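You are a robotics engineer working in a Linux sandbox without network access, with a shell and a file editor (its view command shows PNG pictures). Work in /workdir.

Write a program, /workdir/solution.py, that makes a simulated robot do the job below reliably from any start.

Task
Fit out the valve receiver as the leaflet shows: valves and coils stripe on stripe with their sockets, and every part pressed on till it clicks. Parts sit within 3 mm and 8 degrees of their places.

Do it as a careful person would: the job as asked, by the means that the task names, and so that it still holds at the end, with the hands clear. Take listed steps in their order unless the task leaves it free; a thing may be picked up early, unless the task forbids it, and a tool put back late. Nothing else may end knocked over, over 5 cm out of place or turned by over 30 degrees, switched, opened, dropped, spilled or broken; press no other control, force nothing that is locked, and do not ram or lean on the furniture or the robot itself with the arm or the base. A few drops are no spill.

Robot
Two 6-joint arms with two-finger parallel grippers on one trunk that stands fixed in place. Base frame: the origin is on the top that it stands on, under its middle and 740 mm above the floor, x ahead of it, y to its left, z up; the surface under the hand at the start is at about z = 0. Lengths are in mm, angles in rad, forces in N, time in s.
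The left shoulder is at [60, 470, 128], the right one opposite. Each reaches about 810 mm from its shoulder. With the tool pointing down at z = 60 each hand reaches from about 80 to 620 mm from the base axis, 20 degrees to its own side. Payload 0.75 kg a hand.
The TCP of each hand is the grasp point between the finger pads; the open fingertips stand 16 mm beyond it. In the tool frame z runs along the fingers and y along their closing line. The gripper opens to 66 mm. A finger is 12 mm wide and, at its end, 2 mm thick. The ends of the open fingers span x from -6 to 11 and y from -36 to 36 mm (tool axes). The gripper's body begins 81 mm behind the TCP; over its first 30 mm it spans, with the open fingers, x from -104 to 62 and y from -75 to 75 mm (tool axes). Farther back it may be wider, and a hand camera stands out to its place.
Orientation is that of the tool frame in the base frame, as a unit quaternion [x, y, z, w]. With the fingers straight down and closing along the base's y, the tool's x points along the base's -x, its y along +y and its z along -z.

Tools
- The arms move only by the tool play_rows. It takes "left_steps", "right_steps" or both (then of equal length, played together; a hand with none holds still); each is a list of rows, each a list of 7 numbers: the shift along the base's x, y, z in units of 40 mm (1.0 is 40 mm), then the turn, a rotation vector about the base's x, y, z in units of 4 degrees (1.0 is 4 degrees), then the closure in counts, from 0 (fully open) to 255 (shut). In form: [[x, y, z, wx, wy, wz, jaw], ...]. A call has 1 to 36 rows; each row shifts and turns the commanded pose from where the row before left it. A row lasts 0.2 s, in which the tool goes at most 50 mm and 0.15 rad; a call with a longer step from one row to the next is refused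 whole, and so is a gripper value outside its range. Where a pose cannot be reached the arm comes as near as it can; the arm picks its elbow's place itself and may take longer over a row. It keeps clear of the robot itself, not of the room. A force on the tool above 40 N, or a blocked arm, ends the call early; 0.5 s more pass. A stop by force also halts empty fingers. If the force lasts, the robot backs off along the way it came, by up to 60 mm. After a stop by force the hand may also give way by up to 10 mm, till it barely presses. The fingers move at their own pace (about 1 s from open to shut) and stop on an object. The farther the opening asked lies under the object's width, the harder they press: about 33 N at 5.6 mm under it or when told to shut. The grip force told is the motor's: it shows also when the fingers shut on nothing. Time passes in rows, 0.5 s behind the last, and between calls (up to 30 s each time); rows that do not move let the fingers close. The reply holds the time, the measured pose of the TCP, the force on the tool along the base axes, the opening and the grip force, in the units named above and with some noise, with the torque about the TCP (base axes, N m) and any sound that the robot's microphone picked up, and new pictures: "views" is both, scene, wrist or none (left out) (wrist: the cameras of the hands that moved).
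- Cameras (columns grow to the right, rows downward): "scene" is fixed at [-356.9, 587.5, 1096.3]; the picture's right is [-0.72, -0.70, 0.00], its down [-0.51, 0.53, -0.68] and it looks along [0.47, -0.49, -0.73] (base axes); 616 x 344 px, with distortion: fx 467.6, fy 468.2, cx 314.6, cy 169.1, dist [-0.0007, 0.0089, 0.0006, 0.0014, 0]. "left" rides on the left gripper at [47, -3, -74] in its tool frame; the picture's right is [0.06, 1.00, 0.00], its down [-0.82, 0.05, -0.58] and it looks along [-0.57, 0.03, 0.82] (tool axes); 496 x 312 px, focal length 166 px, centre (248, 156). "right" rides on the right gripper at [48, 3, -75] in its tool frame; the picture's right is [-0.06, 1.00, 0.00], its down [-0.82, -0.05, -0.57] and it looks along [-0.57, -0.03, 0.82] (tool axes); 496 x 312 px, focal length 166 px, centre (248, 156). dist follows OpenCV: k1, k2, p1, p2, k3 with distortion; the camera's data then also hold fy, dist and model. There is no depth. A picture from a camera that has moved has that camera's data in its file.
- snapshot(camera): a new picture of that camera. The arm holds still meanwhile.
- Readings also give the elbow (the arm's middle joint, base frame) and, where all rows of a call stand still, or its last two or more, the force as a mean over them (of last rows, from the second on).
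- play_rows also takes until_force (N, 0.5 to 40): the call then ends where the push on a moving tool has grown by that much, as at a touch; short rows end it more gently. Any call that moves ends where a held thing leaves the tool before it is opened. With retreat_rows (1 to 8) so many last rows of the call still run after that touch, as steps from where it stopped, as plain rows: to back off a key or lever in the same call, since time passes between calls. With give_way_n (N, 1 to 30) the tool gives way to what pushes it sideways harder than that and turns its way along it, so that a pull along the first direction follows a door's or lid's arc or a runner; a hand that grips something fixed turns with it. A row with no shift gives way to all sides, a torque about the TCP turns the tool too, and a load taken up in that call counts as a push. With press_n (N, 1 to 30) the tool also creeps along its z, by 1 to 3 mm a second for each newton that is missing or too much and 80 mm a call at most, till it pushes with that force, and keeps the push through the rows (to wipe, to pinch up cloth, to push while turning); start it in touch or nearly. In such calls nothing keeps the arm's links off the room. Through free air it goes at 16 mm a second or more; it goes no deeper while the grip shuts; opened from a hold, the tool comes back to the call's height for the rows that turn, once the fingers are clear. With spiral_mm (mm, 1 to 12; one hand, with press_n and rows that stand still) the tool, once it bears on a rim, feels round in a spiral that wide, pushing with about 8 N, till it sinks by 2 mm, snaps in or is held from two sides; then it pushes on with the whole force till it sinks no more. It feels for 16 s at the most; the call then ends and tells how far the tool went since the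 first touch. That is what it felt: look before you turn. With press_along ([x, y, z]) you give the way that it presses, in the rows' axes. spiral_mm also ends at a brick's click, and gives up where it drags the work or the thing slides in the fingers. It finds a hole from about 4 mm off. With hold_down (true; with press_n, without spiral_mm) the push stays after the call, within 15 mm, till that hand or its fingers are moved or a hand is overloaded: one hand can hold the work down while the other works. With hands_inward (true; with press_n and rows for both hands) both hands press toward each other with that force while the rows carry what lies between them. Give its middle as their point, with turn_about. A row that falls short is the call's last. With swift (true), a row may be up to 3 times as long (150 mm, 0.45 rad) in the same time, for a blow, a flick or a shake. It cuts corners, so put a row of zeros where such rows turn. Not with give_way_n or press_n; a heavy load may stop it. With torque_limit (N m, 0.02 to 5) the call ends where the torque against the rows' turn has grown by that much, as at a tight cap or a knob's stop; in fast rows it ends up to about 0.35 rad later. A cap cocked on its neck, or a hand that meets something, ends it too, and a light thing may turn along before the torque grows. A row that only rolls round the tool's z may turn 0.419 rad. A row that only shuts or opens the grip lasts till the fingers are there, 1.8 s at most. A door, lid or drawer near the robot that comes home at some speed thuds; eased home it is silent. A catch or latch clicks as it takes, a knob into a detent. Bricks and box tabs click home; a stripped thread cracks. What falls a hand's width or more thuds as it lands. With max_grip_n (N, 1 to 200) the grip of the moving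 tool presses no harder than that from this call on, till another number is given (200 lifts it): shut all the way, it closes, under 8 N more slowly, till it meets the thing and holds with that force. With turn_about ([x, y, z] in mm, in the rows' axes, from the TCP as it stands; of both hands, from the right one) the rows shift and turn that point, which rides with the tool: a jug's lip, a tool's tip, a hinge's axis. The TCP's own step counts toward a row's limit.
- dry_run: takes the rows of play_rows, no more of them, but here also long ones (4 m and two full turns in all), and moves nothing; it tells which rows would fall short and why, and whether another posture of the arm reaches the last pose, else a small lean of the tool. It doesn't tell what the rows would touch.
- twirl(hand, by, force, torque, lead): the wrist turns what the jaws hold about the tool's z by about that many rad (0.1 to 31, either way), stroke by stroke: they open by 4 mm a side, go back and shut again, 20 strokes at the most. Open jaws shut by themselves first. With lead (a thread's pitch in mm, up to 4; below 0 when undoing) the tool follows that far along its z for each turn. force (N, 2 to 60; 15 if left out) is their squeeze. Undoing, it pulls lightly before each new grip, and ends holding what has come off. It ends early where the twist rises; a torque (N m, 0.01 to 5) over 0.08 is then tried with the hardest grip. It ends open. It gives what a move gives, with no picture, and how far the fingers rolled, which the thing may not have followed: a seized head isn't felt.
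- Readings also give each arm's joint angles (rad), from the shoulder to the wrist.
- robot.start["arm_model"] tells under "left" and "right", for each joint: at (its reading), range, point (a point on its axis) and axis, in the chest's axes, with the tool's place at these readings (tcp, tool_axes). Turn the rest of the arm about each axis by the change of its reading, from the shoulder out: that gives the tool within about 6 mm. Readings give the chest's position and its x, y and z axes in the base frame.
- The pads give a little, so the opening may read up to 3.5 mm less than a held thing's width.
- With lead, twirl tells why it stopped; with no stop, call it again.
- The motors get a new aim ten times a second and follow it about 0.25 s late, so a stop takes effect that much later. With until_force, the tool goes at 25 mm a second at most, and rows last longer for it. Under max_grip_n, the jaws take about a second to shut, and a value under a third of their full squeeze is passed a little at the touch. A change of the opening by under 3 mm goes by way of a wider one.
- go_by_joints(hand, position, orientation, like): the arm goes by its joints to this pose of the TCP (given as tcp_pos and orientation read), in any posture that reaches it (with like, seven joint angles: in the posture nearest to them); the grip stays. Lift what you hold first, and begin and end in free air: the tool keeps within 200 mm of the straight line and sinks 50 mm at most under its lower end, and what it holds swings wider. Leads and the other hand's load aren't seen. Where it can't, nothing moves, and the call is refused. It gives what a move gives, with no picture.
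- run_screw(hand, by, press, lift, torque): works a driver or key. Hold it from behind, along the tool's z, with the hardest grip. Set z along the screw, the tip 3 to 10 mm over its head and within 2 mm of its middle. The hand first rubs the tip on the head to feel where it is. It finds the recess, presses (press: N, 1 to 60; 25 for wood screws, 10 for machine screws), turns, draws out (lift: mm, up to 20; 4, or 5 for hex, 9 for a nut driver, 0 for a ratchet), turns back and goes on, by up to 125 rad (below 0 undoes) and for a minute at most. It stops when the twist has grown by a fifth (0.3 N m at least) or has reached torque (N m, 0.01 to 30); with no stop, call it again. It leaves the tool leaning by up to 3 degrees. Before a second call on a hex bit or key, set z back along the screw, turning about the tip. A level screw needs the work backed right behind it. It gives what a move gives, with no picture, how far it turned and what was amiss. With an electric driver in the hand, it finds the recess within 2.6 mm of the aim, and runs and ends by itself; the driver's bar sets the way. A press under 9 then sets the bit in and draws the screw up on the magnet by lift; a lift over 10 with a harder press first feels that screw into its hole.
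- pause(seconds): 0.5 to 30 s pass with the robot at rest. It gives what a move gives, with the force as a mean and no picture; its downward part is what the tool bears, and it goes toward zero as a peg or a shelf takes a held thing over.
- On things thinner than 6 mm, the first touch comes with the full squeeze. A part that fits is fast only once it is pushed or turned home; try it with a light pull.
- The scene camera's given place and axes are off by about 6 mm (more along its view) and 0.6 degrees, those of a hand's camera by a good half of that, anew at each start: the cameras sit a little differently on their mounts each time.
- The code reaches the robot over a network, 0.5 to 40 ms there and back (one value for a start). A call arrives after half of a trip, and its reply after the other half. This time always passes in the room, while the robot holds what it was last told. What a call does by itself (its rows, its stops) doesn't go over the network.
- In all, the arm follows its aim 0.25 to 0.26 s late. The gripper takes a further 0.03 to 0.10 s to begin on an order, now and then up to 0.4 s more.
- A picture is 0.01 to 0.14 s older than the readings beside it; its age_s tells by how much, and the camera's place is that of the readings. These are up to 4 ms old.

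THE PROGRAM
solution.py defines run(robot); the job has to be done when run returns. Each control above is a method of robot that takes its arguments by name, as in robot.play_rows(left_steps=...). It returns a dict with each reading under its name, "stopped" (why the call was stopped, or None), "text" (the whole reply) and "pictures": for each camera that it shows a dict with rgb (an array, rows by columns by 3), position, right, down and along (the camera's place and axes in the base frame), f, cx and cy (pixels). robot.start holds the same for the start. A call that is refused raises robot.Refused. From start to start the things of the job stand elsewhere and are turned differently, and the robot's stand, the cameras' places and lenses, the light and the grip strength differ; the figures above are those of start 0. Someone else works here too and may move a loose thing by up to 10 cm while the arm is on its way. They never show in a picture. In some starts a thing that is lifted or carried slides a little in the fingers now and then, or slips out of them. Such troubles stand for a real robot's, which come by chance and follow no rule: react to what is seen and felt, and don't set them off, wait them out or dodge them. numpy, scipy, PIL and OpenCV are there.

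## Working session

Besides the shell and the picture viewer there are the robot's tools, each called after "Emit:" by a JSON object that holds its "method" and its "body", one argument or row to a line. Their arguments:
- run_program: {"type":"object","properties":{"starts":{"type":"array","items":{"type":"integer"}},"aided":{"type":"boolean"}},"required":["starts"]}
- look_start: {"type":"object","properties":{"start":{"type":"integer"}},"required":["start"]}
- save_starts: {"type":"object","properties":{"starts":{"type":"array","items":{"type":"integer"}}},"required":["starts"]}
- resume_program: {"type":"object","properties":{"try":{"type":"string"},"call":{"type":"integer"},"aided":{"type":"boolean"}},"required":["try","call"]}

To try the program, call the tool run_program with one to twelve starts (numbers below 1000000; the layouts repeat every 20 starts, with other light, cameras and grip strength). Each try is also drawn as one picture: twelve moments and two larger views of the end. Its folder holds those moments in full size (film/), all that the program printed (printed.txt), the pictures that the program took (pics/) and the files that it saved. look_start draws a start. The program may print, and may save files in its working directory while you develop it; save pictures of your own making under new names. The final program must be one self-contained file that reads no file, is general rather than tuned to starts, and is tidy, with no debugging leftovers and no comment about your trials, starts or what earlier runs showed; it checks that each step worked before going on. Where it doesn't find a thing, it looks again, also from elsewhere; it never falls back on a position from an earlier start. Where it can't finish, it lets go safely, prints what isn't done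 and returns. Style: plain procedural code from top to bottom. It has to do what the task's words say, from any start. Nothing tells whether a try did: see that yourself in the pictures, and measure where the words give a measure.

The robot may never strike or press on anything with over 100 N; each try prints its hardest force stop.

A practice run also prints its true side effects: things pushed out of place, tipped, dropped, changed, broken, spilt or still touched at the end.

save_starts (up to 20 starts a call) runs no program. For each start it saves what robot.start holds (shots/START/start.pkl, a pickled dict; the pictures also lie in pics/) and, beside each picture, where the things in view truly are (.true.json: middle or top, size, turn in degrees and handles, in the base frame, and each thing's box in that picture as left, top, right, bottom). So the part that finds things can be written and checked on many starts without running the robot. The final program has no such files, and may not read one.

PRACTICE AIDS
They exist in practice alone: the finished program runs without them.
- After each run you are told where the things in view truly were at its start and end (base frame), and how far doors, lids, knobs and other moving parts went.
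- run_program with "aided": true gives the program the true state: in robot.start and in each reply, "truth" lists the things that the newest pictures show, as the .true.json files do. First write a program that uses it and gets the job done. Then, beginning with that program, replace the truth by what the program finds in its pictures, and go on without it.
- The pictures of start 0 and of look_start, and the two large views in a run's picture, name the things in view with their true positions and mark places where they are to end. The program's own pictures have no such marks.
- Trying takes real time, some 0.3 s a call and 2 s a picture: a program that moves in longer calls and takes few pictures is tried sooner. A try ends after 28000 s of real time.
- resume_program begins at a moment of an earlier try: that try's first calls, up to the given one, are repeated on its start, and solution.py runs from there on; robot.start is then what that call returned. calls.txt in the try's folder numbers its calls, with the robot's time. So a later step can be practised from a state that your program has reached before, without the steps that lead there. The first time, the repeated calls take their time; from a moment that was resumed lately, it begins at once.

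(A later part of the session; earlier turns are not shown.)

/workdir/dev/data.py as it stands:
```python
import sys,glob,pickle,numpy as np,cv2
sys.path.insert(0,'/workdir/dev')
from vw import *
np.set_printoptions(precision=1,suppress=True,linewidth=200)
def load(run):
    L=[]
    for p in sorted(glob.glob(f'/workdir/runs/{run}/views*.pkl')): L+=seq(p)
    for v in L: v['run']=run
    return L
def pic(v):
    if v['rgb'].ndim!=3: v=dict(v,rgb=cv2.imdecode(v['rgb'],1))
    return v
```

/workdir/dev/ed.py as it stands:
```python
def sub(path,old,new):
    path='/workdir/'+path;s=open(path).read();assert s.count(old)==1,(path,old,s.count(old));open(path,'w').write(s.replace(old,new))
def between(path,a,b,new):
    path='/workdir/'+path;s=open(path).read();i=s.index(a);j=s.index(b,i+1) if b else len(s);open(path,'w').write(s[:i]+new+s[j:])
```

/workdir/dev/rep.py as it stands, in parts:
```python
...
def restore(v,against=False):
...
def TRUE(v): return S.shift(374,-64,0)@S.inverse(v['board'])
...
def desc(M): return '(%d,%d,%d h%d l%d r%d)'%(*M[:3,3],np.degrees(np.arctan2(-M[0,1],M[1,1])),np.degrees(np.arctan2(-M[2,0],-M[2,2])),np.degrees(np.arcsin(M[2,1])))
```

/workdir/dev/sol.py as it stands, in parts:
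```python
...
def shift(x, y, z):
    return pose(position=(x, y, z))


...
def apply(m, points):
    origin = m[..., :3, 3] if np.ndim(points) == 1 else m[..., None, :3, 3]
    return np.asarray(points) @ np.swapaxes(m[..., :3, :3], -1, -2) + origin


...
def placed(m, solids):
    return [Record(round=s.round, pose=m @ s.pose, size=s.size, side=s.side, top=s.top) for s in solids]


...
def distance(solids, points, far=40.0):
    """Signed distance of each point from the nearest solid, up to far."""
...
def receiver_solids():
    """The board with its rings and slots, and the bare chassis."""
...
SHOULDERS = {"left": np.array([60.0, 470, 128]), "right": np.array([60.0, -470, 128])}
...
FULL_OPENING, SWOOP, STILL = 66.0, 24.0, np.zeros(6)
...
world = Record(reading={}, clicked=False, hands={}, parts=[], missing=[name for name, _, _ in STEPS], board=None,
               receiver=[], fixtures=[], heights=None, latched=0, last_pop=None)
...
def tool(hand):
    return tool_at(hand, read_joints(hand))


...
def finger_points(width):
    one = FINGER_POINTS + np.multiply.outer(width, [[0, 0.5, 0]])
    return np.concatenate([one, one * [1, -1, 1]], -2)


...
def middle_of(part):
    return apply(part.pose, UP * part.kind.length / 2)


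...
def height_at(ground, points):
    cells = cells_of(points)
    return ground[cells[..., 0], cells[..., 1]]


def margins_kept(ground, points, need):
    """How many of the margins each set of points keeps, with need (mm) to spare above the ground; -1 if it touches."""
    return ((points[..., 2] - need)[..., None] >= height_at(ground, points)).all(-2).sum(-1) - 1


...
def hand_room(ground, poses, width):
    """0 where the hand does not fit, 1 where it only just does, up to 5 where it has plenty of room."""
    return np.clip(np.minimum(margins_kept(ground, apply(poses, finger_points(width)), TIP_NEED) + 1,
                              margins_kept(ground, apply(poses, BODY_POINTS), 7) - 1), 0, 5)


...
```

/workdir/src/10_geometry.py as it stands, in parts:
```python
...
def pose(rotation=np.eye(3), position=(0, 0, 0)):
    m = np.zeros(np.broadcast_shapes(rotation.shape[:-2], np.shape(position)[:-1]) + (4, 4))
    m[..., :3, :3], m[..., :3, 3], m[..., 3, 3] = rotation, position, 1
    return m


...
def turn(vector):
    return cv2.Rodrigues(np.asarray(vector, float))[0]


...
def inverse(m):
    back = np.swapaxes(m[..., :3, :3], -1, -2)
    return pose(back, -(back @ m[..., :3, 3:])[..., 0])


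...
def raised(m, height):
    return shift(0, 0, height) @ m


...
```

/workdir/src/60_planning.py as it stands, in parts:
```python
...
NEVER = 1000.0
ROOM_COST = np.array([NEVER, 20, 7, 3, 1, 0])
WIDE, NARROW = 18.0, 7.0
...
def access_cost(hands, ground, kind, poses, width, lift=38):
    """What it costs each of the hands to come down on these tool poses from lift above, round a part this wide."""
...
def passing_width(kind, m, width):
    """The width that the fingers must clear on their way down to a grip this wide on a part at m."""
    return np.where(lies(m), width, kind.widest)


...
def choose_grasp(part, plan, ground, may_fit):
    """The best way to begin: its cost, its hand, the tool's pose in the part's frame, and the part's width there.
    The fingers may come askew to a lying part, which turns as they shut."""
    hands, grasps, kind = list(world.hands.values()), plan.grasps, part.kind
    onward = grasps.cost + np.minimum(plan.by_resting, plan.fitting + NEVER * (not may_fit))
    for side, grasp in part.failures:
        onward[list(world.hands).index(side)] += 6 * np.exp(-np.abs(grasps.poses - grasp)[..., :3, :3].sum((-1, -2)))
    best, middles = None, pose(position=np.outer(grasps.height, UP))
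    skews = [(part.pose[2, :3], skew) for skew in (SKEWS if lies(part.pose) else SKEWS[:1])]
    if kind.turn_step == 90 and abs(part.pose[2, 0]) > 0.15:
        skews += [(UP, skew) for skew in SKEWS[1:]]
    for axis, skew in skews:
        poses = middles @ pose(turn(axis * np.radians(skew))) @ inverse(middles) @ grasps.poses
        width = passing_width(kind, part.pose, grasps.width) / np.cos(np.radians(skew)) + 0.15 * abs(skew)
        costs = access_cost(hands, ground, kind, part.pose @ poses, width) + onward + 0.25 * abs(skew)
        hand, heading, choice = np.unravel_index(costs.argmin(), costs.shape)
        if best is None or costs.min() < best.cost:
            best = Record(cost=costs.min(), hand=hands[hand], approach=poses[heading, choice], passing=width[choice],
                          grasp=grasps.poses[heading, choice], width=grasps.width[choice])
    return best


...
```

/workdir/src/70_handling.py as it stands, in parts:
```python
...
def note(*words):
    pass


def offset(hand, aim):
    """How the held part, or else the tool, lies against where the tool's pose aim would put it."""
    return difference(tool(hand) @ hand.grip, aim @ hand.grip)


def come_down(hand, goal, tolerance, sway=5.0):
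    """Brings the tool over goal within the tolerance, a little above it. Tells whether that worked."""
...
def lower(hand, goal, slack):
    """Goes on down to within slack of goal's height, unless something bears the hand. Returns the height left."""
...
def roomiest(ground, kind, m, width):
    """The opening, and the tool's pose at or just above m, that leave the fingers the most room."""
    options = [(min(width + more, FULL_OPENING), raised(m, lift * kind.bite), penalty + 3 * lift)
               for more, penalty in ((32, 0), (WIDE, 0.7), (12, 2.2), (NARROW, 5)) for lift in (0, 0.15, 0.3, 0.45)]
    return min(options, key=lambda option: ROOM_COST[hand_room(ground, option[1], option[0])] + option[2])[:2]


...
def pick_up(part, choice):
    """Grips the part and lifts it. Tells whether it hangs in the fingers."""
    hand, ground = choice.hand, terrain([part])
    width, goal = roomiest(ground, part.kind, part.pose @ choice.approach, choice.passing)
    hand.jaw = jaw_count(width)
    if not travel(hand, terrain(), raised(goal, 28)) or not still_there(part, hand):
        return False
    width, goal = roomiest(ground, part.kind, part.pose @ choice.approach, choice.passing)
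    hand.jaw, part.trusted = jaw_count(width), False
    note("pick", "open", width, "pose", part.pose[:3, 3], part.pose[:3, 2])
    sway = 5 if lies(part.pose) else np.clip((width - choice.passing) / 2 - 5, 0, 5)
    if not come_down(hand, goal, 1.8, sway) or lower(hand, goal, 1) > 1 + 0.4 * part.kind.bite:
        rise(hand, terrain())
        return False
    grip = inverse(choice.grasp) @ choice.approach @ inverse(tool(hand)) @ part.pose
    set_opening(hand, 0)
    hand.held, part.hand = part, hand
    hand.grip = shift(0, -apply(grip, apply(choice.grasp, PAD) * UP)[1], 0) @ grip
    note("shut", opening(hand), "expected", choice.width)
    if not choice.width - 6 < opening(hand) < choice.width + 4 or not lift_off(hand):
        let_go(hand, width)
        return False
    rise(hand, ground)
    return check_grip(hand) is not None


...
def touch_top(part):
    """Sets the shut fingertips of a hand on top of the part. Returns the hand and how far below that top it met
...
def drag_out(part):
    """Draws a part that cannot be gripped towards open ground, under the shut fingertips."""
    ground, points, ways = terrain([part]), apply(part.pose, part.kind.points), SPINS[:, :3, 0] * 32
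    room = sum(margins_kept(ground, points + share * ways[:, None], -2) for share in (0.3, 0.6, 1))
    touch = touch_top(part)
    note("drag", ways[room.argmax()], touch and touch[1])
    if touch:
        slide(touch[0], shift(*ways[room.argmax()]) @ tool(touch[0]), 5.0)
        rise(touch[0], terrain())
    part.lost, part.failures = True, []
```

```bash
cd /workdir/dev; cat rep.py dbg.py t_lost.py | head -190; sed -n 1,227p ../src/10_geometry.py | grep -n -E "FINGER|BODY|finger_points" | head -20; cat ../src/30_arms.py
```

```text
# restore the program's state from a logged view
from see import *
cv2.setNumThreads(1)
def restore(v,against=False):
    v=pic(v);w=S.world;w.board=v['board'];w.receiver=S.placed(w.board,S.receiver_solids());w.parts=[];w.fixtures=[]
    hand=S.Record(side=v['side'],held=None,grip=np.eye(4))
    for name,m,stripe,seated,held in v['parts']:
        p=S.new_part(S.KINDS[name],m);p.stripe=stripe;p.seated=seated;p.ends=1;w.parts.append(p)
        if held: p.hand=hand;hand.held=p;hand.grip=v['held'][1]
    view=mkview(v);view.quality=v['q']
    if against: S.set_against(view)
    return hand,view
def TRUE(v): return S.shift(374,-64,0)@S.inverse(v['board'])
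def error(v,kind,m):
    """true minus estimated: centre, tilt, yaw"""
    m=TRUE(v)@m;c=S.apply(m,S.UP*kind.length/2);T=[t for t in v['truth'] if t['name']==kind.name]
    if not T: return None
    t=min(T,key=lambda t:np.linalg.norm(c-t['centre']))
    return np.array(t['centre'])-c,t['tilt'],np.degrees(np.arccos(m[2,2].clip(-1,1))),t['yaw'],np.degrees(np.arctan2(m[1,0],m[0,0]))
def runs(pattern): return [p.split('/')[-1] for p in sorted(glob.glob(f'/workdir/runs/{pattern}*'))]
def desc(M): return '(%d,%d,%d h%d l%d r%d)'%(*M[:3,3],np.degrees(np.arctan2(-M[0,1],M[1,1])),np.degrees(np.arctan2(-M[2,0],-M[2,2])),np.degrees(np.arcsin(M[2,1])))
import pickle,time,os,sys,traceback
np.set_printoptions(precision=1,suppress=True,linewidth=200)
cv2.setNumThreads(1)
OUT=open('notes.txt','w');CALLS=open('replies.pkl','wb');LIMIT=1050
def desc(M): return '(%d,%d,%d h%d l%d r%d)'%(*M[:3,3],np.degrees(np.arctan2(-M[0,1],M[1,1])),np.degrees(np.arctan2(-M[2,0],-M[2,2])),np.degrees(np.arcsin(M[2,1])))
def fmt(w):
    if isinstance(w,np.ndarray): return desc(w) if w.shape==(4,4) else '['+' '.join(('%.2f' if abs(np.linalg.norm(w)-1)<1e-6 else '%.1f')%x for x in w)+']'
    if isinstance(w,(float,np.floating)): return '%.2f'%w
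    if isinstance(w,(list,tuple)): return '['+' '.join(fmt(x) for x in w if not (isinstance(x,str) and x==''))+']'
    return str(w)
def note(*w): print('%d %.0f'%(robot.n,world.reading['time']),*map(fmt,w),file=OUT,flush=True)
class Log:
    def __init__(s,r): s.r=r;s.start=r.start;s.Refused=r.Refused;s.n=0
    def __getattr__(s,n):
        def f(**k):
            if s.n>LIMIT: raise RuntimeError('call limit')
            r=getattr(s.r,n)(**k);s.n+=1
            pickle.dump((s.n,n,sys._getframe(1).f_back.f_back.f_code.co_name,{a:np.float32(b) for a,b in k.items() if a!='camera'},{a:b for a,b in r.items() if a not in('pictures','text','truth')}),CALLS);CALLS.flush()
            if r.get('stopped') or r.get('heard'): note('!!',n,r.get('stopped'),r.get('heard'))
            return r
        return f
def TRUE(): return shift(374,-64,0)@inverse(world.board)
_look=look;NV=[0]
def look(hand):
    v=_look(hand);v.truth=world.reading.get('truth') or [];v.n=robot.n;k=hand.held
    d=dict(n=robot.n,rgb=cv2.imencode('.png',v.image.astype(np.uint8))[1],board=world.board,camera=v.camera,q=v.quality,side=hand.side,mount=v.mount,width=opening(hand),joints=v.joints,errors=hand.errors,truth=v.truth,tool=tool(hand),by=sys._getframe(1).f_code.co_name+'/'+sys._getframe(2).f_code.co_name,
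           held=k and (k.kind.name,hand.grip,k.stripe),parts=[(p.kind.name,p.pose,p.stripe,p.seated,bool(p.hand)) for p in world.parts])
    with open('views%d.pkl'%(NV[0]//100),'ab') as f: pickle.dump(d,f)
    NV[0]+=1
    if k:
        c=apply(TRUE()@tool(hand)@hand.grip,UP*k.kind.length/2);T=[t for t in v.truth if t['name']==k.kind.name]
        if T: t=min(T,key=lambda t:np.linalg.norm(c-t['centre']));note('   true held',np.array(t['centre'])-c,t['yaw'],t['tilt'])
    return v
_run=run
def run(r):
    t0=time.time()
    try: _run(Log(r))
    except Exception: traceback.print_exc(file=OUT);print(traceback.format_exc()[-400:])
    note('END');print('real %.0f cpu %.0f calls %d views %d seated %d'%(time.time()-t0,time.process_time(),robot.n,NV[0],sum(p.seated for p in world.parts)))
# crops at the true pose: t_lost.py run name a b count
from rep import *
run=runname(sys.argv[1]);name=sys.argv[2];a,b=int(sys.argv[3]),int(sys.argv[4]);V=[v for v in load(run) if a<=v['n']<=b];ims=[];lab=[]
T=[(v,t) for v in V for t in v['truth'] if t['name']==name];t=T[-1][1];print(t['centre'],t['yaw'],t['tilt'])
k=S.KINDS[name];m=true_pose(V[0],t);c=S.apply(m,S.UP*k.length/2)
def ok(v):
    p=S.project(v['camera'],c);return 40<p[0]<456 and 30<p[1]<230
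V=sorted([v for v in V if ok(v)],key=lambda v:np.linalg.norm(v['camera'][:3,3]-c))[:int(sys.argv[5])]
for v in V:
    hand,view=restore(v);ims.append(draw(view,[],c,75,2));lab.append(str(v['n']))
montage(ims,5,'/workdir/v/a.png',1,lab)
# ---------------------------------------------------------------- arms

SHOULDERS = {"left": np.array([60.0, 470, 128]), "right": np.array([60.0, -470, 128])}
UPPER_ARM, FOREARM, HAND_LENGTH = np.array([59.55, 0, 300]), 300.0, 199.75
JOINT_LOW = np.array([-2.6, -1.7, 0.55, -2.9, 0.3, -2.95])
JOINT_HIGH = np.array([2.6, 1.17, 2.75, 2.9, 2.13, 2.95])
JOINT_PLAY = np.array([0.004, 0.014, 0.009, 0.004, 0.0045, 0.0045])
JOINT_STIFFNESS = np.array([100e3, 240e3, 380e3, 70e3, 110e3, 9e3])
FULL_OPENING, SWOOP, STILL = 66.0, 24.0, np.zeros(6)
HAND_BODY = [box(-32, 30, -75, 75, -116, -81), box(34, 62, -14, 14, -97, -71),
             box(-110, -58, -22, 22, -146, -97), box(-38, 38, -38, 38, -215, -116)]
BODY_POINTS = np.vstack([skin(s, 22) for s in HAND_BODY])
# cross-sections of a finger: z, x from and to, y from and to beyond half the opening
FINGER = np.array([[16, -3, 10, 0, 2.5], [8, -6, 11, 0.7, 5.5], [0, -8, 13, 1.5, 9], [-12, -12, 15, 2.7, 14],
                   [-26, -16, 18, 4, 19.5], [-39, -21, 21, 5.5, 25], [-48, -25, 27, 6.5, 27],
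                   [-58, -25, 25, 7.5, 28], [-70, -23, 21, 8, 28]])
FINGER_POINTS = np.array([(x, y, z) for z, x0, x1, y0, y1 in FINGER for x in (x0, (x0 + x1) / 2, x1)
                          for y in (y0, y1)])

robot = None
world = Record(reading={}, clicked=False, hands={}, parts=[], missing=[name for name, _, _ in STEPS], board=None,
               receiver=[], fixtures=[], heights=None, latched=0, last_pop=None)


def forward(side, q):
    upper = rz(q[..., 0]) @ ry(q[..., 1])
    fore = upper @ ry(q[..., 2])
    rotation = fore @ rz(q[..., 3]) @ ry(q[..., 4]) @ rz(q[..., 5])
    return pose(rotation, SHOULDERS[side] + upper @ UPPER_ARM + fore[..., 2] * FOREARM + rotation[..., 2] * HAND_LENGTH)


def backward(side, m):
    """Joint angles (elbow up) for tool poses; the elbow is straight where the arm is too short."""
    x, y, z = np.moveaxis(m[..., :3, 3] - HAND_LENGTH * m[..., :3, 2] - SHOULDERS[side], -1, 0)
    upper, offset = np.linalg.norm(UPPER_ARM), np.arctan2(UPPER_ARM[0], UPPER_ARM[2])
    cosine = np.clip((x * x + y * y + z * z - upper ** 2 - FOREARM ** 2) / (2 * upper * FOREARM), -1, 1)
    waist, bend = np.arctan2(y, x), np.arccos(cosine)
    shoulder = np.arctan2(np.hypot(x, y), z) - offset - np.arctan2(FOREARM * np.sin(bend), upper + FOREARM * cosine)
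    w = ry(-shoulder - bend - offset) @ rz(-waist) @ m[..., :3, :3]
    return np.stack([waist, shoulder, bend + offset, np.arctan2(w[..., 1, 2], w[..., 0, 2]),
                     np.arccos(np.clip(w[..., 2, 2], -1, 1)), np.arctan2(w[..., 2, 1], -w[..., 2, 0])], -1)


def tool_pose(reading, side):
    quaternion = unit(np.array(reading[side + "_orientation"]))
    half = np.arctan2(np.linalg.norm(quaternion[:3]), quaternion[3])
    return pose(turn(2 * half * unit(quaternion[:3])), reading[side + "_tcp_pos"])


def jacobian(side, q):
    """How the tool is nudged by each joint."""
    upper, fore = rz(q[0]) @ ry(q[1]), rz(q[0]) @ ry(q[1] + q[2])
    tip = forward(side, q)
    axes = np.array([UP, upper[:, 1], upper[:, 1], fore[:, 2], (fore @ rz(q[3]))[:, 1], tip[:3, 2]])
    wrist = tip[:3, 3] - HAND_LENGTH * tip[:3, 2]
    points = np.array([SHOULDERS[side]] * 2 + [SHOULDERS[side] + upper @ UPPER_ARM] + [wrist] * 3)
    return np.vstack([axes.T, np.cross(axes, tip[:3, 3] - points).T])


def read_joints(hand):
    """The joint angles, refined by the more exact reading of the tool's position."""
    q = np.array(world.reading[hand.side + "_joint angles"])[[0, 1, 3, 4, 5, 6]]
    if hand.side == "left":
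        q = q * [-1, 1, 1, -1, 1, -1]
    weight = np.array([1, 1, 1, 0.008, 0.008, 0.008])
    slope = jacobian(hand.side, q) * weight[:, None]
    miss = difference(tool_pose(world.reading, hand.side), forward(hand.side, q)) * weight
    return q + np.linalg.solve(slope.T @ slope + np.eye(6), slope.T @ miss)


def opening(hand):
    return world.reading[hand.side + "_gripper_width"]


def base_error(hand, errors):
    return nudged(shift(*SHOULDERS[hand.side]), errors[6:12]) @ shift(*-SHOULDERS[hand.side])


def tool_at(hand, q, errors=None):
    """Where the tool truly is at these readings. errors: of the joints, the arm's base and the camera's mount."""
    errors = hand.errors if errors is None else errors
    return base_error(hand, errors) @ forward(hand.side, q + errors[:6])


def tool(hand):
    return tool_at(hand, read_joints(hand))


def mount(hand, errors=None):
    return nudged(hand.mount, (hand.errors if errors is None else errors)[12:])


def joints_for(hand, m):
    """The readings at which the tool truly is at m."""
    return backward(hand.side, inverse(base_error(hand, hand.errors)) @ m) - hand.errors[:6]


def leeway(q):
    """How far the joints are from the nearest end of their ranges."""
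    return np.minimum(q - JOINT_LOW, JOINT_HIGH - q).min(-1)


def finger_points(width):
    one = FINGER_POINTS + np.multiply.outer(width, [[0, 0.5, 0]])
    return np.concatenate([one, one * [1, -1, 1]], -2)


def jaw_count(width):
    return float(np.clip(255 * (1 - width / FULL_OPENING), 0, 255))


def take_reply(reply):
    """Keeps the readings, and counts the parts that are heard to snap in or to pop out."""
    world.reading = {**world.reading, "stopped": None, **reply}
    for sound in str(reply.get("heard")).split(","):
        change = ("snap" in sound or "click" in sound) - ("pop" in sound)
        if change:
            world.latched, world.clicked = world.latched + change, change > 0
        if change < 0:
            world.last_pop = np.array([reply[side + "_tcp_pos"] for side in SHOULDERS])
    return world.reading


def play(hand, rows, **options):
    return take_reply(robot.play_rows(**{hand.side + "_steps": rows}, **options))


def drive(hand, path, rest=0, **options):
    """Plays a path of joint readings, leading each joint by its play so that friction does not hold it back."""
    q = read_joints(hand)
    for start in range(0, len(path), 32):
        before, slack, rows = q, hand.slack, []
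        aim = forward(hand.side, q + slack)
        for target in path[start:start + 32]:
            moving = np.abs(target - q) > 0.0006
            slack = np.where(moving, np.sign(target - q) * JOINT_PLAY, slack)
            q = np.where(moving, target, q)
            step = difference(forward(hand.side, q + slack), aim)
            aim = forward(hand.side, q + slack)
            count = int(max(np.linalg.norm(step[:3]) / 0.148, np.linalg.norm(step[3:]) / 49.5)) + 1
            rows += [[*step[3:] / 40 / count, *np.degrees(step[:3]) / 4 / count, hand.jaw]] * count
        rows += [[0, 0, 0, 0, 0, 0, hand.jaw]] * rest * (start + 32 >= len(path))
        for first in range(0, len(rows), 36):
            if play(hand, rows[first:first + 36], **options)["stopped"]:
                break
        reached = read_joints(hand)
        hand.slack = np.where(np.abs(reached - before) > 0.03, slack,
                              np.clip(slack + q - reached, -1.2 * JOINT_PLAY, 1.2 * JOINT_PLAY))
        if world.reading["stopped"]:
            return False
        q = reached
    return True


def line_path(hand, start, goal, step=25.0):
    """Joint readings along a straight line of the tool, or None if the arm cannot follow it."""
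    change = difference(goal, start)
    count = int(max(np.linalg.norm(change[3:]) / step, np.linalg.norm(change[:3]) / (0.004 * step))) + 1
    path = joints_for(hand, np.array([nudged(start, change * i / count) for i in range(count + 1)]))
    return list(path[1:]) if leeway(path[1:]).min() > 0 and np.abs(np.diff(path, axis=0)).max() < 0.6 else None


def joint_path(hand, start, goal):
    poses = forward(hand.side, np.linspace(start, goal, 7))
    steps = np.array([difference(a, b) for a, b in zip(poses, poses[1:])])
    count = int(6 * max(np.linalg.norm(steps[:, :3], axis=1).max() / 0.13,
                        np.linalg.norm(steps[:, 3:], axis=1).max() / 42)) + 1
    return list(np.linspace(start, goal, count + 1)[1:])


def move(step):
    return np.r_[0, 0, 0, step]


def nudge(hand, steps, **options):
    """Plays steps of the tool, each a turn and a shift in the base's axes."""
    rows = []
    for step in steps:
        count = int(max(np.linalg.norm(step[:3]) / 0.135, np.linalg.norm(step[3:]) / 30)) + 1
        rows += [[*step[3:] / 40 / count, *np.degrees(step[:3]) / 4 / count, hand.jaw]] * count
    return play(hand, rows, **options)


def push(hand):
    """How much more the tool is borne than when it last came down freely."""
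    return world.reading[hand.side + "_ft_force"][2] - hand.idle


def outward(hand):
    return unit((tool(hand)[:3, 3] - SHOULDERS[hand.side]) * [1, 1, 0])


def swoop(hand, goal, sway):
    """Rises and comes down again on goal; coming the same way each time, the joints' friction repeats itself. Tells
    whether the tool got near without meeting anything."""
    way = joints_for(hand, np.array([raised(tool(hand), SWOOP), raised(goal, SWOOP), goal]))
    if (way < JOINT_LOW - 0.12).any() or (way > JOINT_HIGH + 0.05).any() or np.abs(way - read_joints(hand)).max() > 0.8:
        return False
    up, aside = move(UP * SWOOP), move(np.cross(UP, outward(hand)) * sway)
    nudge(hand, [up, difference(goal, tool(hand)) + aside, -aside - up / 4] + [-up / 4] * 3 + [STILL])
    hand.slack = np.clip(np.linalg.solve(jacobian(hand.side, read_joints(hand)), -up), -JOINT_PLAY, JOINT_PLAY)
    borne = hand.idle + push(hand)
    hand.idle = min(borne, 4)
    return not world.reading["stopped"] and borne < 9 and np.linalg.norm(tool(hand)[:3, 3] - goal[:3, 3]) < 26


def set_opening(hand, width):
    hand.jaw = jaw_count(width)
    nudge(hand, [STILL] * 2, max_grip_n=200)
```

```bash
cd /workdir/dev; cat > /tmp/t.py <<'E'
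import sys;sys.path.insert(0,'/workdir/dev')
from rep import *
import pickle
run='022_start52'
V=[v for v in load(run) if v['n']==132];v=V[0]
hand,view=restore(v)
R=[];f=open(f'/workdir/runs/{run}/replies.pkl','rb')
while 1:
    try:R.append(pickle.load(f))
    except EOFError:break
hand.errors=v['errors']
np.set_printoptions(precision=1,suppress=True)
for n in (133,134,135):
    r=[x for x in R if x[0]==n][0];S.world.reading=r[4]
    m=TRUE(v)@S.tool(hand);print(n,desc(m))
    P=S.apply(m,S.finger_points(66));B=S.apply(m,S.BODY_POINTS)
    leaf=S.placed(S.shift(659-96.5,-64,0),S.LEAFLET);rec=S.placed(S.shift(374,-64,0),S.receiver_solids())
    for nm,X in(('fingers',P),('body',B)):
        for nm2,Y in (('leaflet',leaf),('rec',rec)):
            d=S.distance(Y,X);d=d if d.ndim==1 else d.min(0);print('  ',nm,nm2,d.min().round(1),X[d.argmin()])
    print(P[:6],P[54:60])
E
python3 /tmp/t.py | head -50; sed -n 1,30p see.py | cut -c1-200
```

```text
133 (547,-74,26 h61 l29 r0)
   fingers leaflet -0.3 [587.4 -88.   29.5]
   fingers rec -1.2 [517.5 -58.9   7.8]
   body leaflet 18.3 [ 608.1 -121.6  111.2]
   body rec 11.1 [ 461.2 -123.   112.5]
[[522.9 -49.   14.3]
 [520.8 -47.8  14.3]
 [520.2 -53.9  11. ]
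 [518.  -52.8  11.1]
 [517.5 -58.9   7.8]
 [515.3 -57.7   7.8]] [[581.  -80.4  13.3]
 [583.2 -81.6  13.3]
 [578.3 -85.4  10.1]
 [580.5 -86.6  10. ]
 [575.5 -90.3   6.8]
 [577.7 -91.5   6.8]]
134 (549,-75,26 h61 l30 r0)
   fingers leaflet -0.5 [585.2 -97.4  24.8]
   fingers rec -1.1 [520.  -59.8   7.9]
   body leaflet 17.3 [ 609.5 -123.4  111.8]
   body rec 11.0 [ 462.6 -124.   111.9]
[[525.5 -50.   14.5]
 [523.3 -48.8  14.5]
 [522.7 -54.9  11.2]
 [520.5 -53.7  11.2]
 [520.  -59.8   7.9]
 [517.8 -58.6   7.9]] [[583.3 -81.7  13.8]
 [585.5 -82.9  13.8]
 [580.6 -86.6  10.5]
 [582.8 -87.8  10.5]
 [577.9 -91.6   7.2]
 [580.1 -92.8   7.2]]
135 (550,-74,26 h61 l30 r0)
   fingers leaflet -0.5 [584.  -82.8  22.5]
   fingers rec -1.1 [520.8 -59.1   7.9]
   body leaflet 17.2 [ 609.7 -123.1  112. ]
   body rec 11.6 [ 462.7 -123.5  111.5]
[[526.3 -49.3  14.6]
 [524.1 -48.1  14.6]
 [523.5 -54.2  11.3]
 [521.3 -53.   11.3]
 [520.8 -59.1   7.9]
 [518.6 -57.9   8. ]] [[584.1 -81.1  14.1]
 [586.3 -82.3  14.1]
 [581.4 -86.   10.8]
 [583.5 -87.2  10.8]
 [578.6 -90.9   7.5]
 [580.8 -92.1   7.4]]
# crops with model edges: see.py run name n1,n2,.. [half] [plain]
import sys
from data import *
import sol as S
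def true_pose(v,t):
    k=S.KINDS[t['name']];a=S.rz(np.radians(t['yaw']))@S.rx(np.radians(t['tilt']));return v['board']@S.shift(-374,64,0)@S.pose(a,np.array(t['centre'])-a[:,2]*k.length/2)
def runname(r): return glob.glob(f'/workdir/runs/{r}*')[0].split('/')[-1]
if __name__=='__main__':
  name=sys.argv[2];ims=[];lab=[];half=int(sys.argv[4]) if len(sys.argv)>4 else 50
  V={v['n']:v for v in load(runname(sys.argv[1]))}
  for n in map(int,sys.argv[3].split(',')):
    n=min(V,key=lambda k:abs(k-n));v=pic(V[n]);w=mkview(v)
    if v['held'] and v['held'][0].startswith(name): k=S.KINDS[v['held'][0]];m=v['camera']@S.inverse(v['mount'])@v['held'][1]
    else: nm,m=min([(p[0],p[1]) for p in v['parts'] if p[0].startswith(name)],key=lambda p:np.linalg.norm(p[1][:3,3]-v['tool'][:3,3]));k=S.KINDS[nm]
    ims.append(draw(w,[] if len(sys.argv)>5 else [(S.placed(m,k.solids),[],(0,255,0))],S.apply(m,S.UP*k.length*.42),half,150/half));lab.append(f"{n} {v['by'][:18]} q{v['q']:.2f}")
  montage(ims,min(len(ims),5),'/workdir/v/a.png',1,lab)
```

```bash
cd /workdir; cat src/45_fitting.py src/57_finding.py
```

```text
# ---------------------------------------------------------------- fitting parts to pictures

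def frame_of(view, in_hand):
    return view.camera @ inverse(view.mount) if in_hand else np.eye(4)


def fit_solids(solids, start, views, others, stiffness, reaches, in_hand=False):
    """Lays the solids' edges on those of the views. Returns their pose and the share of edges found in each view."""
    m = start
    for reach in reaches:
        motions, matches = [], []
        for view in views:
            frame = frame_of(view, in_hand)
            edges = model_edges(placed(frame @ m, solids), others, view.camera, view.mask, 2.0)
            matches.append(find_edges(view.image, project(view.camera, edges.points), edges, reach))
            motions.append(edge_motion(inverse(frame) @ view.camera, apply(inverse(frame), edges.points),
                                       edges.normals, m[:3, 3]))
        found, weight, _ = np.hstack(matches)
        step = robust_step(np.vstack(motions), found, weight, reach, stiffness, difference(m, start))[0]
        m = nudged(m, step)
    return m, np.array([weight @ np.exp(-(found - motion @ step) ** 2) / (showing.sum() + 10)
                        for motion, (found, weight, showing) in zip(motions, matches)])


def fit_part(part, start, views, others, springs, reaches, in_hand=False):
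    """Fits the part from the pose start on. springs: how stiffly it is held there, in turn and in place."""
    kind, middle = part.kind, shift(0, 0, part.kind.length / 2)
    stiffness = np.diag(np.array(springs, float))
    stiffness[:3, :3] += 1e6 * (kind.turn_step < 90) * np.outer(start[:3, 2], start[:3, 2])
    solids = placed(inverse(middle) @ pose(rz(part.stripe)), kind.solids)
    m, shares = fit_solids(solids, start @ middle, views, others, stiffness, reaches, in_hand)
    return m @ inverse(middle), shares


def stripe_seen(part):
    return part.evidence.max() > 0.4


def stripe_signs(part, m, view, others):
    """For each degree round the base of the part at m, how much the view speaks for or against a stripe there."""
    out, origin = rz(np.radians(np.arange(360))) @ [0, -1, 0], view.camera[:3, 3]
    points = apply(m, out * part.kind.stripe + np.array([18.5, 21, 23.5, 26])[:, None, None] * UP)
    rays, pixels = unit(points - origin), project(view.camera, points)
    facing = -((rays @ m[:3, :3]) * out).sum(2)
    solids = others + placed(m, [s for s in part.kind.solids if s.pose[2, 3] > 30])
    before = np.linalg.norm(points - origin, axis=2) - cast(solids, origin, rays.reshape(-1, 3))[0].reshape(4, -1)
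    seen = (facing > 0.05) & (sample(view.mask, pixels) < 0.5) & (before < 3) & (rays @ view.camera[:3, 2] > 0)
    across = unit(pixels[3] - pixels[0])[:, ::-1] * [1, -1]
    width = np.abs(((np.roll(pixels[1], 6, 0) - np.roll(pixels[1], -6, 0)) * across).sum(1))
    gaps = np.array([-1, -0.25, 0, 0.25, 1])[:, None, None, None] * across * (0.5 * width + 1.6)[:, None]
    white = np.log(15 + (sample(view.image, pixels + gaps).min(3) * seen).sum(1) / np.maximum(seen.sum(0), 1))
    ridge, square = white[1:4].mean(0) - white[[0, 4]].max(0) - 0.2, facing[1] / np.clip(facing.max(), 0.25, 0.8)
    worth = np.minimum(width / 1.6, 1) ** 2 * np.clip(seen.sum(0) - 1, 0, 2) / 2
    return worth * np.where(ridge > 0, 1.5 * ridge * np.clip(4 * square - 1, 0, 1),
                            2 * ridge.clip(-0.2) * np.clip(4 * square - 2.4, 0, 1))


def look_for_stripe(part, m, view, others):
    """Gathers what the view tells of the white stripe, and places the stripe where it is seen or may be hidden."""
    angles = np.radians(np.arange(360))
    part.evidence = part.evidence + stripe_signs(part, m, view, others)
    if stripe_seen(part):
        weights = np.maximum(part.evidence - 0.3 * part.evidence.max(), 0)
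        weights *= np.abs(wrap(angles - angles[part.evidence.argmax()])) < 0.3
        part.stripe = np.angle(weights @ np.exp(1j * angles))
    else:
        part.stripe = angles[::15][(np.exp(4 * np.cos(angles[::15, None] - angles)) @ part.evidence).argmax()]


def square_to_stripe(part):
    """Spins the frame of an upright part so that its stripe lies at one of the headings from which it is gripped."""
    degrees = round((np.degrees(part.stripe) + 7.5) % 15 - 7.5) * int(not lies(part.pose))
    part.pose, part.stripe = part.pose @ pose(rz(np.radians(degrees))), part.stripe - np.radians(degrees)
    part.evidence = np.roll(part.evidence, -degrees)


def surroundings(part):
    return world.receiver + TABLE + [s for other in world.parts if other is not part and not other.hand
                               for s in placed(other.pose, other.kind.solids)]


def middle_of(part):
    return apply(part.pose, UP * part.kind.length / 2)


def lies(m):
    return np.abs(m[..., 2, 2]) < 0.6


def judge(part, start, views, reaches, level=False):
    """Fits the resting part to the views from start on; if level, it keeps its height and tilt. Returns its pose, and
    how well edges and colours agree."""
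    springs = (1e6, 1e6, 60, 0.03, 0.03, 50) if level else (100, 100, 60, 0.03, 0.03, 0.15)
    m, shares = fit_part(part, start, views, surroundings(part), springs, reaches)
    return m, shares.sum() / (len(shares) + 0.2) + 0.2 * colour_merit(part.kind, m, views)


def levelled(kind, m):
    """The pose near m in which the part would stand, or a crystal lie, squarely on what is under it; or None."""
    axis, middle = m[:3, 1 if lies(m) else 2], apply(m, UP * kind.length / 2)
    under = 500 - cast(world.receiver + TABLE, np.r_[middle[:2], 500], -UP[None])[0][0]
    sunk = bool(kind.stripe) and min(abs(under - RING_TOP), abs(under - SOCKET_TOP)) < 0.3
    height = under + (kind.lying if lies(m) else kind.length / 2 - sunk * (RING_TOP - RING_FOOT))
    if abs(axis[2]) < 0.95 or abs(middle[2] - height) > 8 or lies(m) and kind.turn_step < 90:
        return None
    rotation = turn(np.cross(axis, UP) * np.sign(axis[2])) @ m[:3, :3]
    return pose(rotation, (*middle[:2], height)) @ shift(0, 0, -kind.length / 2)


def best_fit(part, views, fits):
    """The best of these fits, or a level one near it unless that is clearly worse."""
    m, promise = max(fits, key=lambda fit: fit[1])
    starts = [start for start in (levelled(part.kind, m), levelled(part.kind, part.pose)) if start is not None]
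    level = [judge(part, start, views, (6, 4, 3, 2, 1.5), True) for start in starts]
    return max(level + [(m, promise)], key=lambda fit: fit[1] + 0.07 * (fit[0] is not m))


def wider_fit(part, views, fit):
    """The fit, or a clearly better one with the part cocked to a side, as on a rim, or with a crystal turned round."""
    middle = shift(0, 0, (part.kind.length + part.kind.pins) / 2)
    turns = [turn(fit[0][:3, :3] @ rz(a) @ [0.33, 0, 0]) for a in np.radians(HEADINGS[::4])]
    starts = [raised(pose(rotation @ fit[0][:3, :3], (fit[0] @ middle)[:3, 3]), 5) for rotation in turns]
    if part.kind.turn_step == 90:
        starts += [nudged(fit[0] @ middle, np.r_[0, 0, a, 0, 0, 0]) for a in np.radians(HEADINGS[2::2])]
    fits = [judge(part, start @ inverse(middle), views, (8, 6, 4, 3, 2, 1.5)) for start in starts]
    return max([fit] + fits, key=lambda other: other[1] + 0.08 * (other is fit))


def end_for_end(kind):
    return pose(ry(np.pi), UP * (kind.length + kind.pins))


def tell_ends(part, views, all_views):
    """Weighs what the views tell of which end of a lying part is which, and turns it round if they speak for that."""
    kind, options = part.kind, []
    if not lies(part.pose):
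        part.ends = 1.0
        return
    for start in (part.pose, part.pose @ end_for_end(kind)):
        m, promise = judge(part, start, views, (4, 3, 2, 1.5))
        sign = mouth_sign if kind.pins == 0 else pin_sign if kind.turn_step == 90 else lambda *_: 0
        options.append((promise + 0.2 * sum(sign(m, view) for view in all_views), m, promise))
    margin = part.ends + options[0][0] - options[1][0]
    _, part.pose, part.promise = options[int(margin < 0)]
    part.ends, part.evidence = abs(margin), part.evidence * (margin >= 0)


def see_part(part, view):
    """Refines the pose of a resting part by one more view. Tells whether the view shows it there."""
    m, promise = best_fit(part, [view], [judge(part, part.pose, [view], reaches)
                                         for reaches in ((4, 3, 2, 1.5), (10, 7, 5, 3, 2, 1.5))])
    if 0.15 < promise < (0.62 if part.kind.turn_step == 90 else 0.4):
        m, promise = wider_fit(part, [view], (m, promise))
    note("promise", promise)
    if promise < 0.36:
        return False
    moved = np.linalg.norm(apply(m, UP * part.kind.length / 2) - middle_of(part))
    part.ends *= m[:3, 2] @ part.pose[:3, 2] > 0.9
    part.pose, part.views = m, [view] if moved > 4 else part.views[-2:] + [view]
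    part.pose, part.promise = best_fit(part, part.views, [judge(part, m, part.views, (2, 1.5))])
    if part.ends < 0.4:
        tell_ends(part, [view], [view])
    if part.kind.stripe:
        part.evidence *= moved < (5 if lies(m) else 12)
        look_for_stripe(part, part.pose, view, surroundings(part))
        square_to_stripe(part)
    return True


def swing_shows(hand, view):
    """Whether the view tells how far the held part has swung: not on a crystal's face, nor on a part seen end on."""
    kind = hand.held.kind
    sight_line = unit(apply(hand.grip, UP * kind.length / 2) - view.mount[:3, 3])
    return kind.turn_step < 90 and (abs(sight_line @ hand.grip[:3, 2]) < 0.945 or kind.length < kind.widest)


def fit_grip(hand, start, view):
    """The held part's pose in the tool's frame, fitted from start on, and the share of its edges that the view shows.
    What the view tells little of is held more stiffly."""
    give = 0.02 if hand.held.kind.turn_step < 90 else 6
    springs = (2000, 30 if swing_shows(hand, view) else 6e4, 600, give, 0.3, give)
    m, shares = fit_part(hand.held, start, [view], surroundings(hand.held), springs, (8, 6, 4, 3, 2, 1.5), True)
    return m, shares[0]


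def see_grip(hand, view):
    """Finds how the part lies in the fingers, where it may have swung, slid or stayed askew. Tells whether the view
    shows it."""
    part, fits = hand.held, []
    across = unit(np.cross(hand.grip[:3, 2], [0, 1, 0]))
    for swing, slip, skew in ((0, 0, 0), (0, 7, 0), (0, -7, 0), (0.25, 0, 0), (-0.25, 0, 0), (0, 0, 0.25),
                              (0, 0, -0.25), (0, 14, 0), (0, -14, 0), (0.5, 0, 0), (-0.5, 0, 0)):
        start = shift(*PAD) @ pose(ry(swing) @ turn(skew * across)) @ shift(*-PAD) @ hand.grip @ shift(0, 0, -slip)
        if not swing or swing_shows(hand, view):
            fits.append(fit_grip(hand, start, view))
        if fits[0][1] > 0.58:
            break
    else:
        if part.kind.turn_step == 90:
            fits.append(fit_grip(hand, hand.grip @ end_for_end(part.kind), view))
    m, share = max(fits, key=lambda fit: fit[1] + (0.05 if part.kind.turn_step < 90 else 0.12) * (fit is fits[0]))
    note("share", share, fits[0][1])
    if share > 0.28:
        hand.grip = m
    if part.kind.stripe:
        part.evidence *= 0.3
        look_for_stripe(part, frame_of(view, True) @ hand.grip, view, surroundings(part))
    return share > 0.28


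# ---------------------------------------------------------------- finding the parts

LEVELS = np.array([4.0, 10, 16, 22, 29, 39, 52, 66, 80, 93, 108])
WORK_AREA, UNKNOWN_HEIGHT = np.array([300, 410]), 120.0


def fused(views, images, points):
    """For each point the weighted mean of what the views' images hold where they show it, and the sum of weights."""
    total, weights = 0, 0
    for view, image in zip(views, images):
        pixels, worth = sight(view, points)
        total, weights = total + sample(image, pixels) * worth[..., None], weights + worth
    return total / (weights[..., None] + 0.4), weights


def floor_between(low, high):
    """A grid of points on the table, the board and the deck, with the board's edge smoothed to a ramp."""
    places = np.dstack(np.meshgrid(*[np.arange(a, b, PITCH) for a, b in zip(low, high)], indexing="ij"))
    heights = height_at(with_solids(np.zeros(MAP_SIZE, np.float32), world.receiver[:2]), places)
    ramped = cv2.GaussianBlur(np.minimum(heights, BOARD_TOP), (0, 0), 2.5)
    return np.dstack([places, np.where(heights > BOARD_TOP, heights, ramped)])


def clutter_depth(views, floor):
    """How deep each point of the floor lies within a wide stretch that is unseen or covered by something unknown."""
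    strange, weights = fused(views, [view.strange[..., None] for view in views], floor + 8 * UP)
    covered = (strange[..., 0] * (weights + 0.4) >= 2.2 * weights) | (weights < 0.05)
    disc = cv2.getStructuringElement(cv2.MORPH_ELLIPSE, (17, 17))
    return cv2.distanceTransform(cv2.morphologyEx(np.uint8(covered), cv2.MORPH_OPEN, disc), cv2.DIST_L2, 3) * PITCH


def colour_volume(views, floor):
    """For each shade of the palette, each level and each point of the floor, how much the views speak for it."""
    def images():
        for view in views:
            yield np.dstack([cv2.dilate(likeness(view.balanced, view.strange, shade), np.ones((1 + 2 * (vivid > 0.2),) * 2))
                             for shade, vivid in enumerate(VIVID)])

    volume = fused(views, images(), floor + LEVELS[:, None, None, None] * UP)[0]
    return np.pad(np.moveaxis(volume, -1, 0), [(0, 0), (0, 0), (20, 20), (20, 20)])


def attitudes(kind):
    """The ways in which a part may rest: its turn, and the height of its middle."""
    spins = rz(np.radians(HEADINGS))
    upright = [(spin, kind.length / 2) for spin in spins[:12 if kind.turn_step == 90 else 1]]
    return upright + [(spin @ rx(np.pi / 2), kind.lying) for spin in spins]


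def merit_maps(kind, volume):
    """For each attitude and each point of the floor, how much the colours speak for a part of this kind."""
    maps = np.zeros((len(attitudes(kind)), *np.subtract(volume.shape[2:], 40)), np.float32)
    for merit, (rotation, height) in zip(maps, attitudes(kind)):
        merit -= 0.4 * (kind.length < 50 and height > 12)
        for point, weight, shade in zip(*probes(kind, rotation)):
            i, j = np.rint(point[:2] / PITCH).astype(int) + 20
            layer = volume[shade, np.abs(LEVELS - height - point[2]).argmin(), i:i + len(merit), j:j + merit.shape[1]]
            merit += weight * (layer if weight > 0 else np.maximum(layer, 0))
    return maps


def best_views(views, point, count):
    worth = [sight(view, point + [[0, 0, 22], [15, 0, 22], [-15, 0, 22], [0, 15, 22], [0, -15, 22]])[1].mean()
             for view in views]
    return [views[i] for i in np.argsort(worth)[::-1][:count] if worth[i] > 0.3 * max(worth)]


def next_guess(kind, merits, floor):
    """A part in the best pose of the merit maps, which is taken out of them."""
    ways = attitudes(kind)
    way, i, j = np.unravel_index(merits.argmax(), merits.shape)
    rotation, height = ways[way]
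    part = new_part(kind, pose(rotation, floor[i, j] + UP * height) @ shift(0, 0, -kind.length / 2))
    near = np.linalg.norm(floor - floor[i, j], axis=2) < 0.25 * kind.length + 6
    for merit, (other, _) in zip(merits, ways):
        merit[near] -= 9 if other[:, 2] @ rotation[:, 2] > 0.4 else 0.12
    return part


def likely_guesses(kind):
    """Parts of this kind in the places that are made for it."""
    places = [(*place, height) for name, place, height in STEPS if name == kind.name]
    places += [(*ring, RING_FOOT) for ring in RINGS if kind.stripe]
    return [new_part(kind, world.board @ pose(rz(-np.pi / 2), place)) for place in places]


def try_guess(part, views):
    part.views = best_views(views, middle_of(part), 5)
    if part.views:
        part.pose, part.promise = judge(part, part.pose, part.views, (6, 4, 3, 2, 1.5))
    if part.promise > 0.35:
        part.pose, part.promise = best_fit(part, part.views, [(part.pose, part.promise)])


def overlapping(part, others):
    """Whether the part would be within one of the others; a can may stand over a seated valve."""
    others = [other for other in others if not (part.kind.pins == 0 and other.seated and other.kind.stripe)]
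    axis = apply(part.pose, np.linspace(0.25, 0.85, 4)[:, None] * part.kind.length * UP)
    return distance([s for other in others for s in placed(other.pose, other.kind.hull)], axis).min() < 3


def pick_out(wanted, views, floor):
    """The likeliest part for each of the wanted kinds, the large ones first; they keep off the parts already known."""
    volume, crowded, found = colour_volume(views, floor), clutter_depth(views, floor) > 8, []
    for narrowest, widest in ((31, 99), (25, 31), (0, 25)):
        missing = [name for name in wanted if narrowest < KINDS[name].widest + 9 * (KINDS[name].length > 50) <= widest]
        known, guesses = [part for part in world.parts + found if not part.hand], []
        taken = with_solids(cv2.dilate(world.heights, np.ones((7, 7))),
                            [s for part in known for s in placed(raised(part.pose, 30), part.kind.hull)])
        for name in dict.fromkeys(missing):
            merits = merit_maps(KINDS[name], volume)
            merits[:, crowded | (height_at(taken, floor) > floor[..., 2] + 22)] = -9
            guesses += [next_guess(KINDS[name], merits, floor) for _ in range(10 + 6 * missing.count(name))]
            guesses += [part for part in likely_guesses(KINDS[name]) if not overlapping(part, known)]
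        for part in guesses:
            try_guess(part, views)
        for name in dict.fromkeys(missing):
            best = sorted((part for part in guesses if part.kind.name == name), key=lambda guess: -guess.promise)
            for part in best[:3] if best[missing.count(name) - 1].promise < 0.66 else ():
                if part.promise > 0.15:
                    part.pose, part.promise = wider_fit(part, part.views, (part.pose, part.promise))
        for part in sorted(guesses, key=lambda guess: -guess.promise):
            if part.kind.name in missing and part.views and not overlapping(part, known):
                missing.remove(part.kind.name)
                known.append(part)
                found.append(part)
                tell_ends(part, part.views, views)
    return found


def wary_terrain():
    """The terrain for travel while parts may stand anywhere."""
    ground = terrain()
    ground[..., 1:] = np.maximum(ground[..., 1:], UNKNOWN_HEIGHT)
    return ground


def survey(low, high, count, taken=()):
    """This many more views of the table between these corners."""
    ground = wary_terrain()
    points = table_points(ground, low, high, np.sqrt(np.prod(high - low) / 450))
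    points[::5, 2] += 60
    return look_over(ground, points, count, list(taken))


def look_closer(parts, taken):
    """More views of these parts, and into the ends of those that are cans."""
    ends = np.array([apply(part.pose, UP * height) for part in parts for height in (0, part.kind.length)])
    facing = [sign * part.pose[:3, 2] if part.kind.pins == 0 and lies(part.pose) else UP
              for part in parts for sign in (-1, 1)]
    return look_over(wary_terrain(), ends + 3 * np.array(facing), min(len(parts) + 1, 6), taken, np.array(facing))


def take_in(views, low, high):
    """Adds the missing parts that the views show between these corners, looking again where they leave a doubt."""
    floor = floor_between(low, high)
    for enough in (0.62, 0.56, 0.5, 0.42):
        found = pick_out(world.missing, views, floor)
        note("picked", [(p.kind.name, middle_of(p), p.promise, p.ends) for p in found])
        for part in found:
            if part.promise > enough and part.ends > enough - 0.47:
                world.parts.append(part)
                world.missing.remove(part.kind.name)
                for view in part.views if part.kind.stripe else ():
                    look_for_stripe(part, part.pose, view, surroundings(part))
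        doubtful = [part for part in found if part.promise > 0.35 and not any(part is known for known in world.parts)]
        if not world.missing or enough < 0.45:
            return
        views = views + (look_closer(doubtful, views) if doubtful else [])
        if sum(part.promise > 0.5 for part in doubtful) < len(world.missing):
            views = views + survey(low, high, 2, views)


def work_area():
    return world.board[:2, 3] - WORK_AREA, world.board[:2, 3] + WORK_AREA


def search_everywhere():
    take_in(survey(*work_area(), 16), *work_area())


def find_lost():
    """Looks for each part that was not where it should be: first near there, then everywhere."""
    for part in [part for part in world.parts if part.lost]:
        world.parts = [other for other in world.parts if other is not part]
        others, place, known = world.missing, middle_of(part), len(world.parts)
        note("LOST", part.kind.name, place)
        world.missing = [part.kind.name]
        take_in(survey(place[:2] - 140, place[:2] + 140, 5), place[:2] - 150, place[:2] + 150)
        if world.missing:
            search_everywhere()
        for found in world.parts[known:]:
            if np.linalg.norm(middle_of(found) - place) < 10:
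                found.trusted, found.failures = True, part.failures
        world.missing += others
```

```bash
cd /workdir; cat > /tmp/e.py <<'E'
import sys;sys.path.insert(0,'/workdir/dev')
from ed import *
P='src/60_planning.py';H='src/70_handling.py'
sub(P,'''    for axis, skew in skews:
        poses = middles @ pose(turn(axis * np.radians(skew))) @ inverse(middles) @ grasps.poses
        width = passing_width(kind, part.pose, grasps.width) / np.cos(np.radians(skew)) + 0.15 * abs(skew)
        costs = access_cost(hands, ground, kind, part.pose @ poses, width) + onward + 0.25 * abs(skew)
        hand, heading, choice = np.unravel_index(costs.argmin(), costs.shape)
        if best is None or costs.min() < best.cost:
            best = Record(cost=costs.min(), hand=hands[hand], approach=poses[heading, choice], passing=width[choice],
                          grasp=grasps.poses[heading, choice], width=grasps.width[choice])
    return best
''','''    for shallower, penalty in ((0, 0), (0.35 * kind.bite, 35)):
        for axis, skew in skews if best is None or best.cost >= NEVER else ():
            poses = middles @ pose(turn(axis * np.radians(skew))) @ inverse(middles) @ grasps.poses
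            width = passing_width(kind, part.pose, grasps.width) / np.cos(np.radians(skew)) + 0.15 * abs(skew)
            costs = access_cost(hands, ground, kind, raised(part.pose @ poses, shallower), width)
            costs += onward + penalty + 0.25 * abs(skew)
            hand, heading, choice = np.unravel_index(costs.argmin(), costs.shape)
            if best is None or costs.min() < best.cost:
                best = Record(cost=costs.min(), hand=hands[hand], approach=poses[heading, choice],
                              passing=width[choice], grasp=grasps.poses[heading, choice], width=grasps.width[choice])
    return best
''')
sub(P,'''    The fingers may come askew to a lying part, which turns as they shut."""''','''    The fingers may come askew to a lying part, which turns as they shut, and at a pinch take it by their very tips."""''')
sub(H,'''    options = [(min(width + more, FULL_OPENING), raised(m, lift * kind.bite), penalty + 3 * lift)
               for more, penalty in ((32, 0), (WIDE, 0.7), (12, 2.2), (NARROW, 5)) for lift in (0, 0.15, 0.3, 0.45)]
    return min(options, key=lambda option: ROOM_COST[hand_room(ground, option[1], option[0])] + option[2])[:2]
''','''    options = [(min(width + more, FULL_OPENING), raised(m, lift * kind.bite), penalty + 3 * lift + 40 * (lift > 0.5))
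               for more, penalty in ((32, 0), (WIDE, 0.7), (12, 2.2), (NARROW, 5)) for lift in (0, 0.15, 0.3, 0.45, 0.8)]
    costs = np.array([ROOM_COST[hand_room(ground, goal, gap)] + penalty for gap, goal, penalty in options])
    return options[costs.argmin() if costs.min() < NEVER else -2][:2]
''')
sub(H,'''    if not come_down(hand, goal, 1.8, sway) or lower(hand, goal, 1) > 1 + 0.4 * part.kind.bite:
''','''    near = come_down(hand, goal, 1.8, sway) or (np.abs(offset(hand, goal)[3:]) < [3, 3, 10]).all()
    if not near or lower(hand, goal, 1) + (goal - part.pose @ choice.approach)[2, 3] > 1 + 0.9 * part.kind.bite:
''')
between(H,'    room = sum(margins_kept(ground, points + share','    touch = touch_top(part)\n    note("drag"','''    passed = points + np.array([0.3, 0.6, 1])[:, None, None, None] * ways[:, None]
    climb = (height_at(ground[..., 0], passed) - passed[..., 2]).max((0, 2)).clip(0)
    reach = np.min([np.linalg.norm(middle_of(part) + ways - at, axis=1) for at in SHOULDERS.values()], 0)
    room = margins_kept(ground, passed[-1], -2) - climb - reach / 100
''')
E
cat dev/ed.py; python3 /tmp/e.py; tail -16 src/70_handling.py; grep -n "def raised" -A4 src/10_geometry.py
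```

```text
def sub(path,old,new):
    path='/workdir/'+path;s=open(path).read();assert s.count(old)==1,(path,old,s.count(old));open(path,'w').write(s.replace(old,new))
def between(path,a,b,new):
    path='/workdir/'+path;s=open(path).read();i=s.index(a);j=s.index(b,i+1) if b else len(s);open(path,'w').write(s[:i]+new+s[j:])

def drag_out(part):
    """Draws a part that cannot be gripped towards open ground, under the shut fingertips."""
    ground, points, ways = terrain([part]), apply(part.pose, part.kind.points), SPINS[:, :3, 0] * 32
    passed = points + np.array([0.3, 0.6, 1])[:, None, None, None] * ways[:, None]
    climb = (height_at(ground[..., 0], passed) - passed[..., 2]).max((0, 2)).clip(0)
    reach = np.min([np.linalg.norm(middle_of(part) + ways - at, axis=1) for at in SHOULDERS.values()], 0)
    room = margins_kept(ground, passed[-1], -2) - climb - reach / 100
    touch = touch_top(part)
    note("drag", ways[room.argmax()], touch and touch[1])
    if touch:
        slide(touch[0], shift(*ways[room.argmax()]) @ tool(touch[0]), 5.0)
        rise(touch[0], terrain())
    part.lost, part.failures = True, []


73:def raised(m, height):
74-    return shift(0, 0, height) @ m
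75-
76-
77-def unit(v):
```

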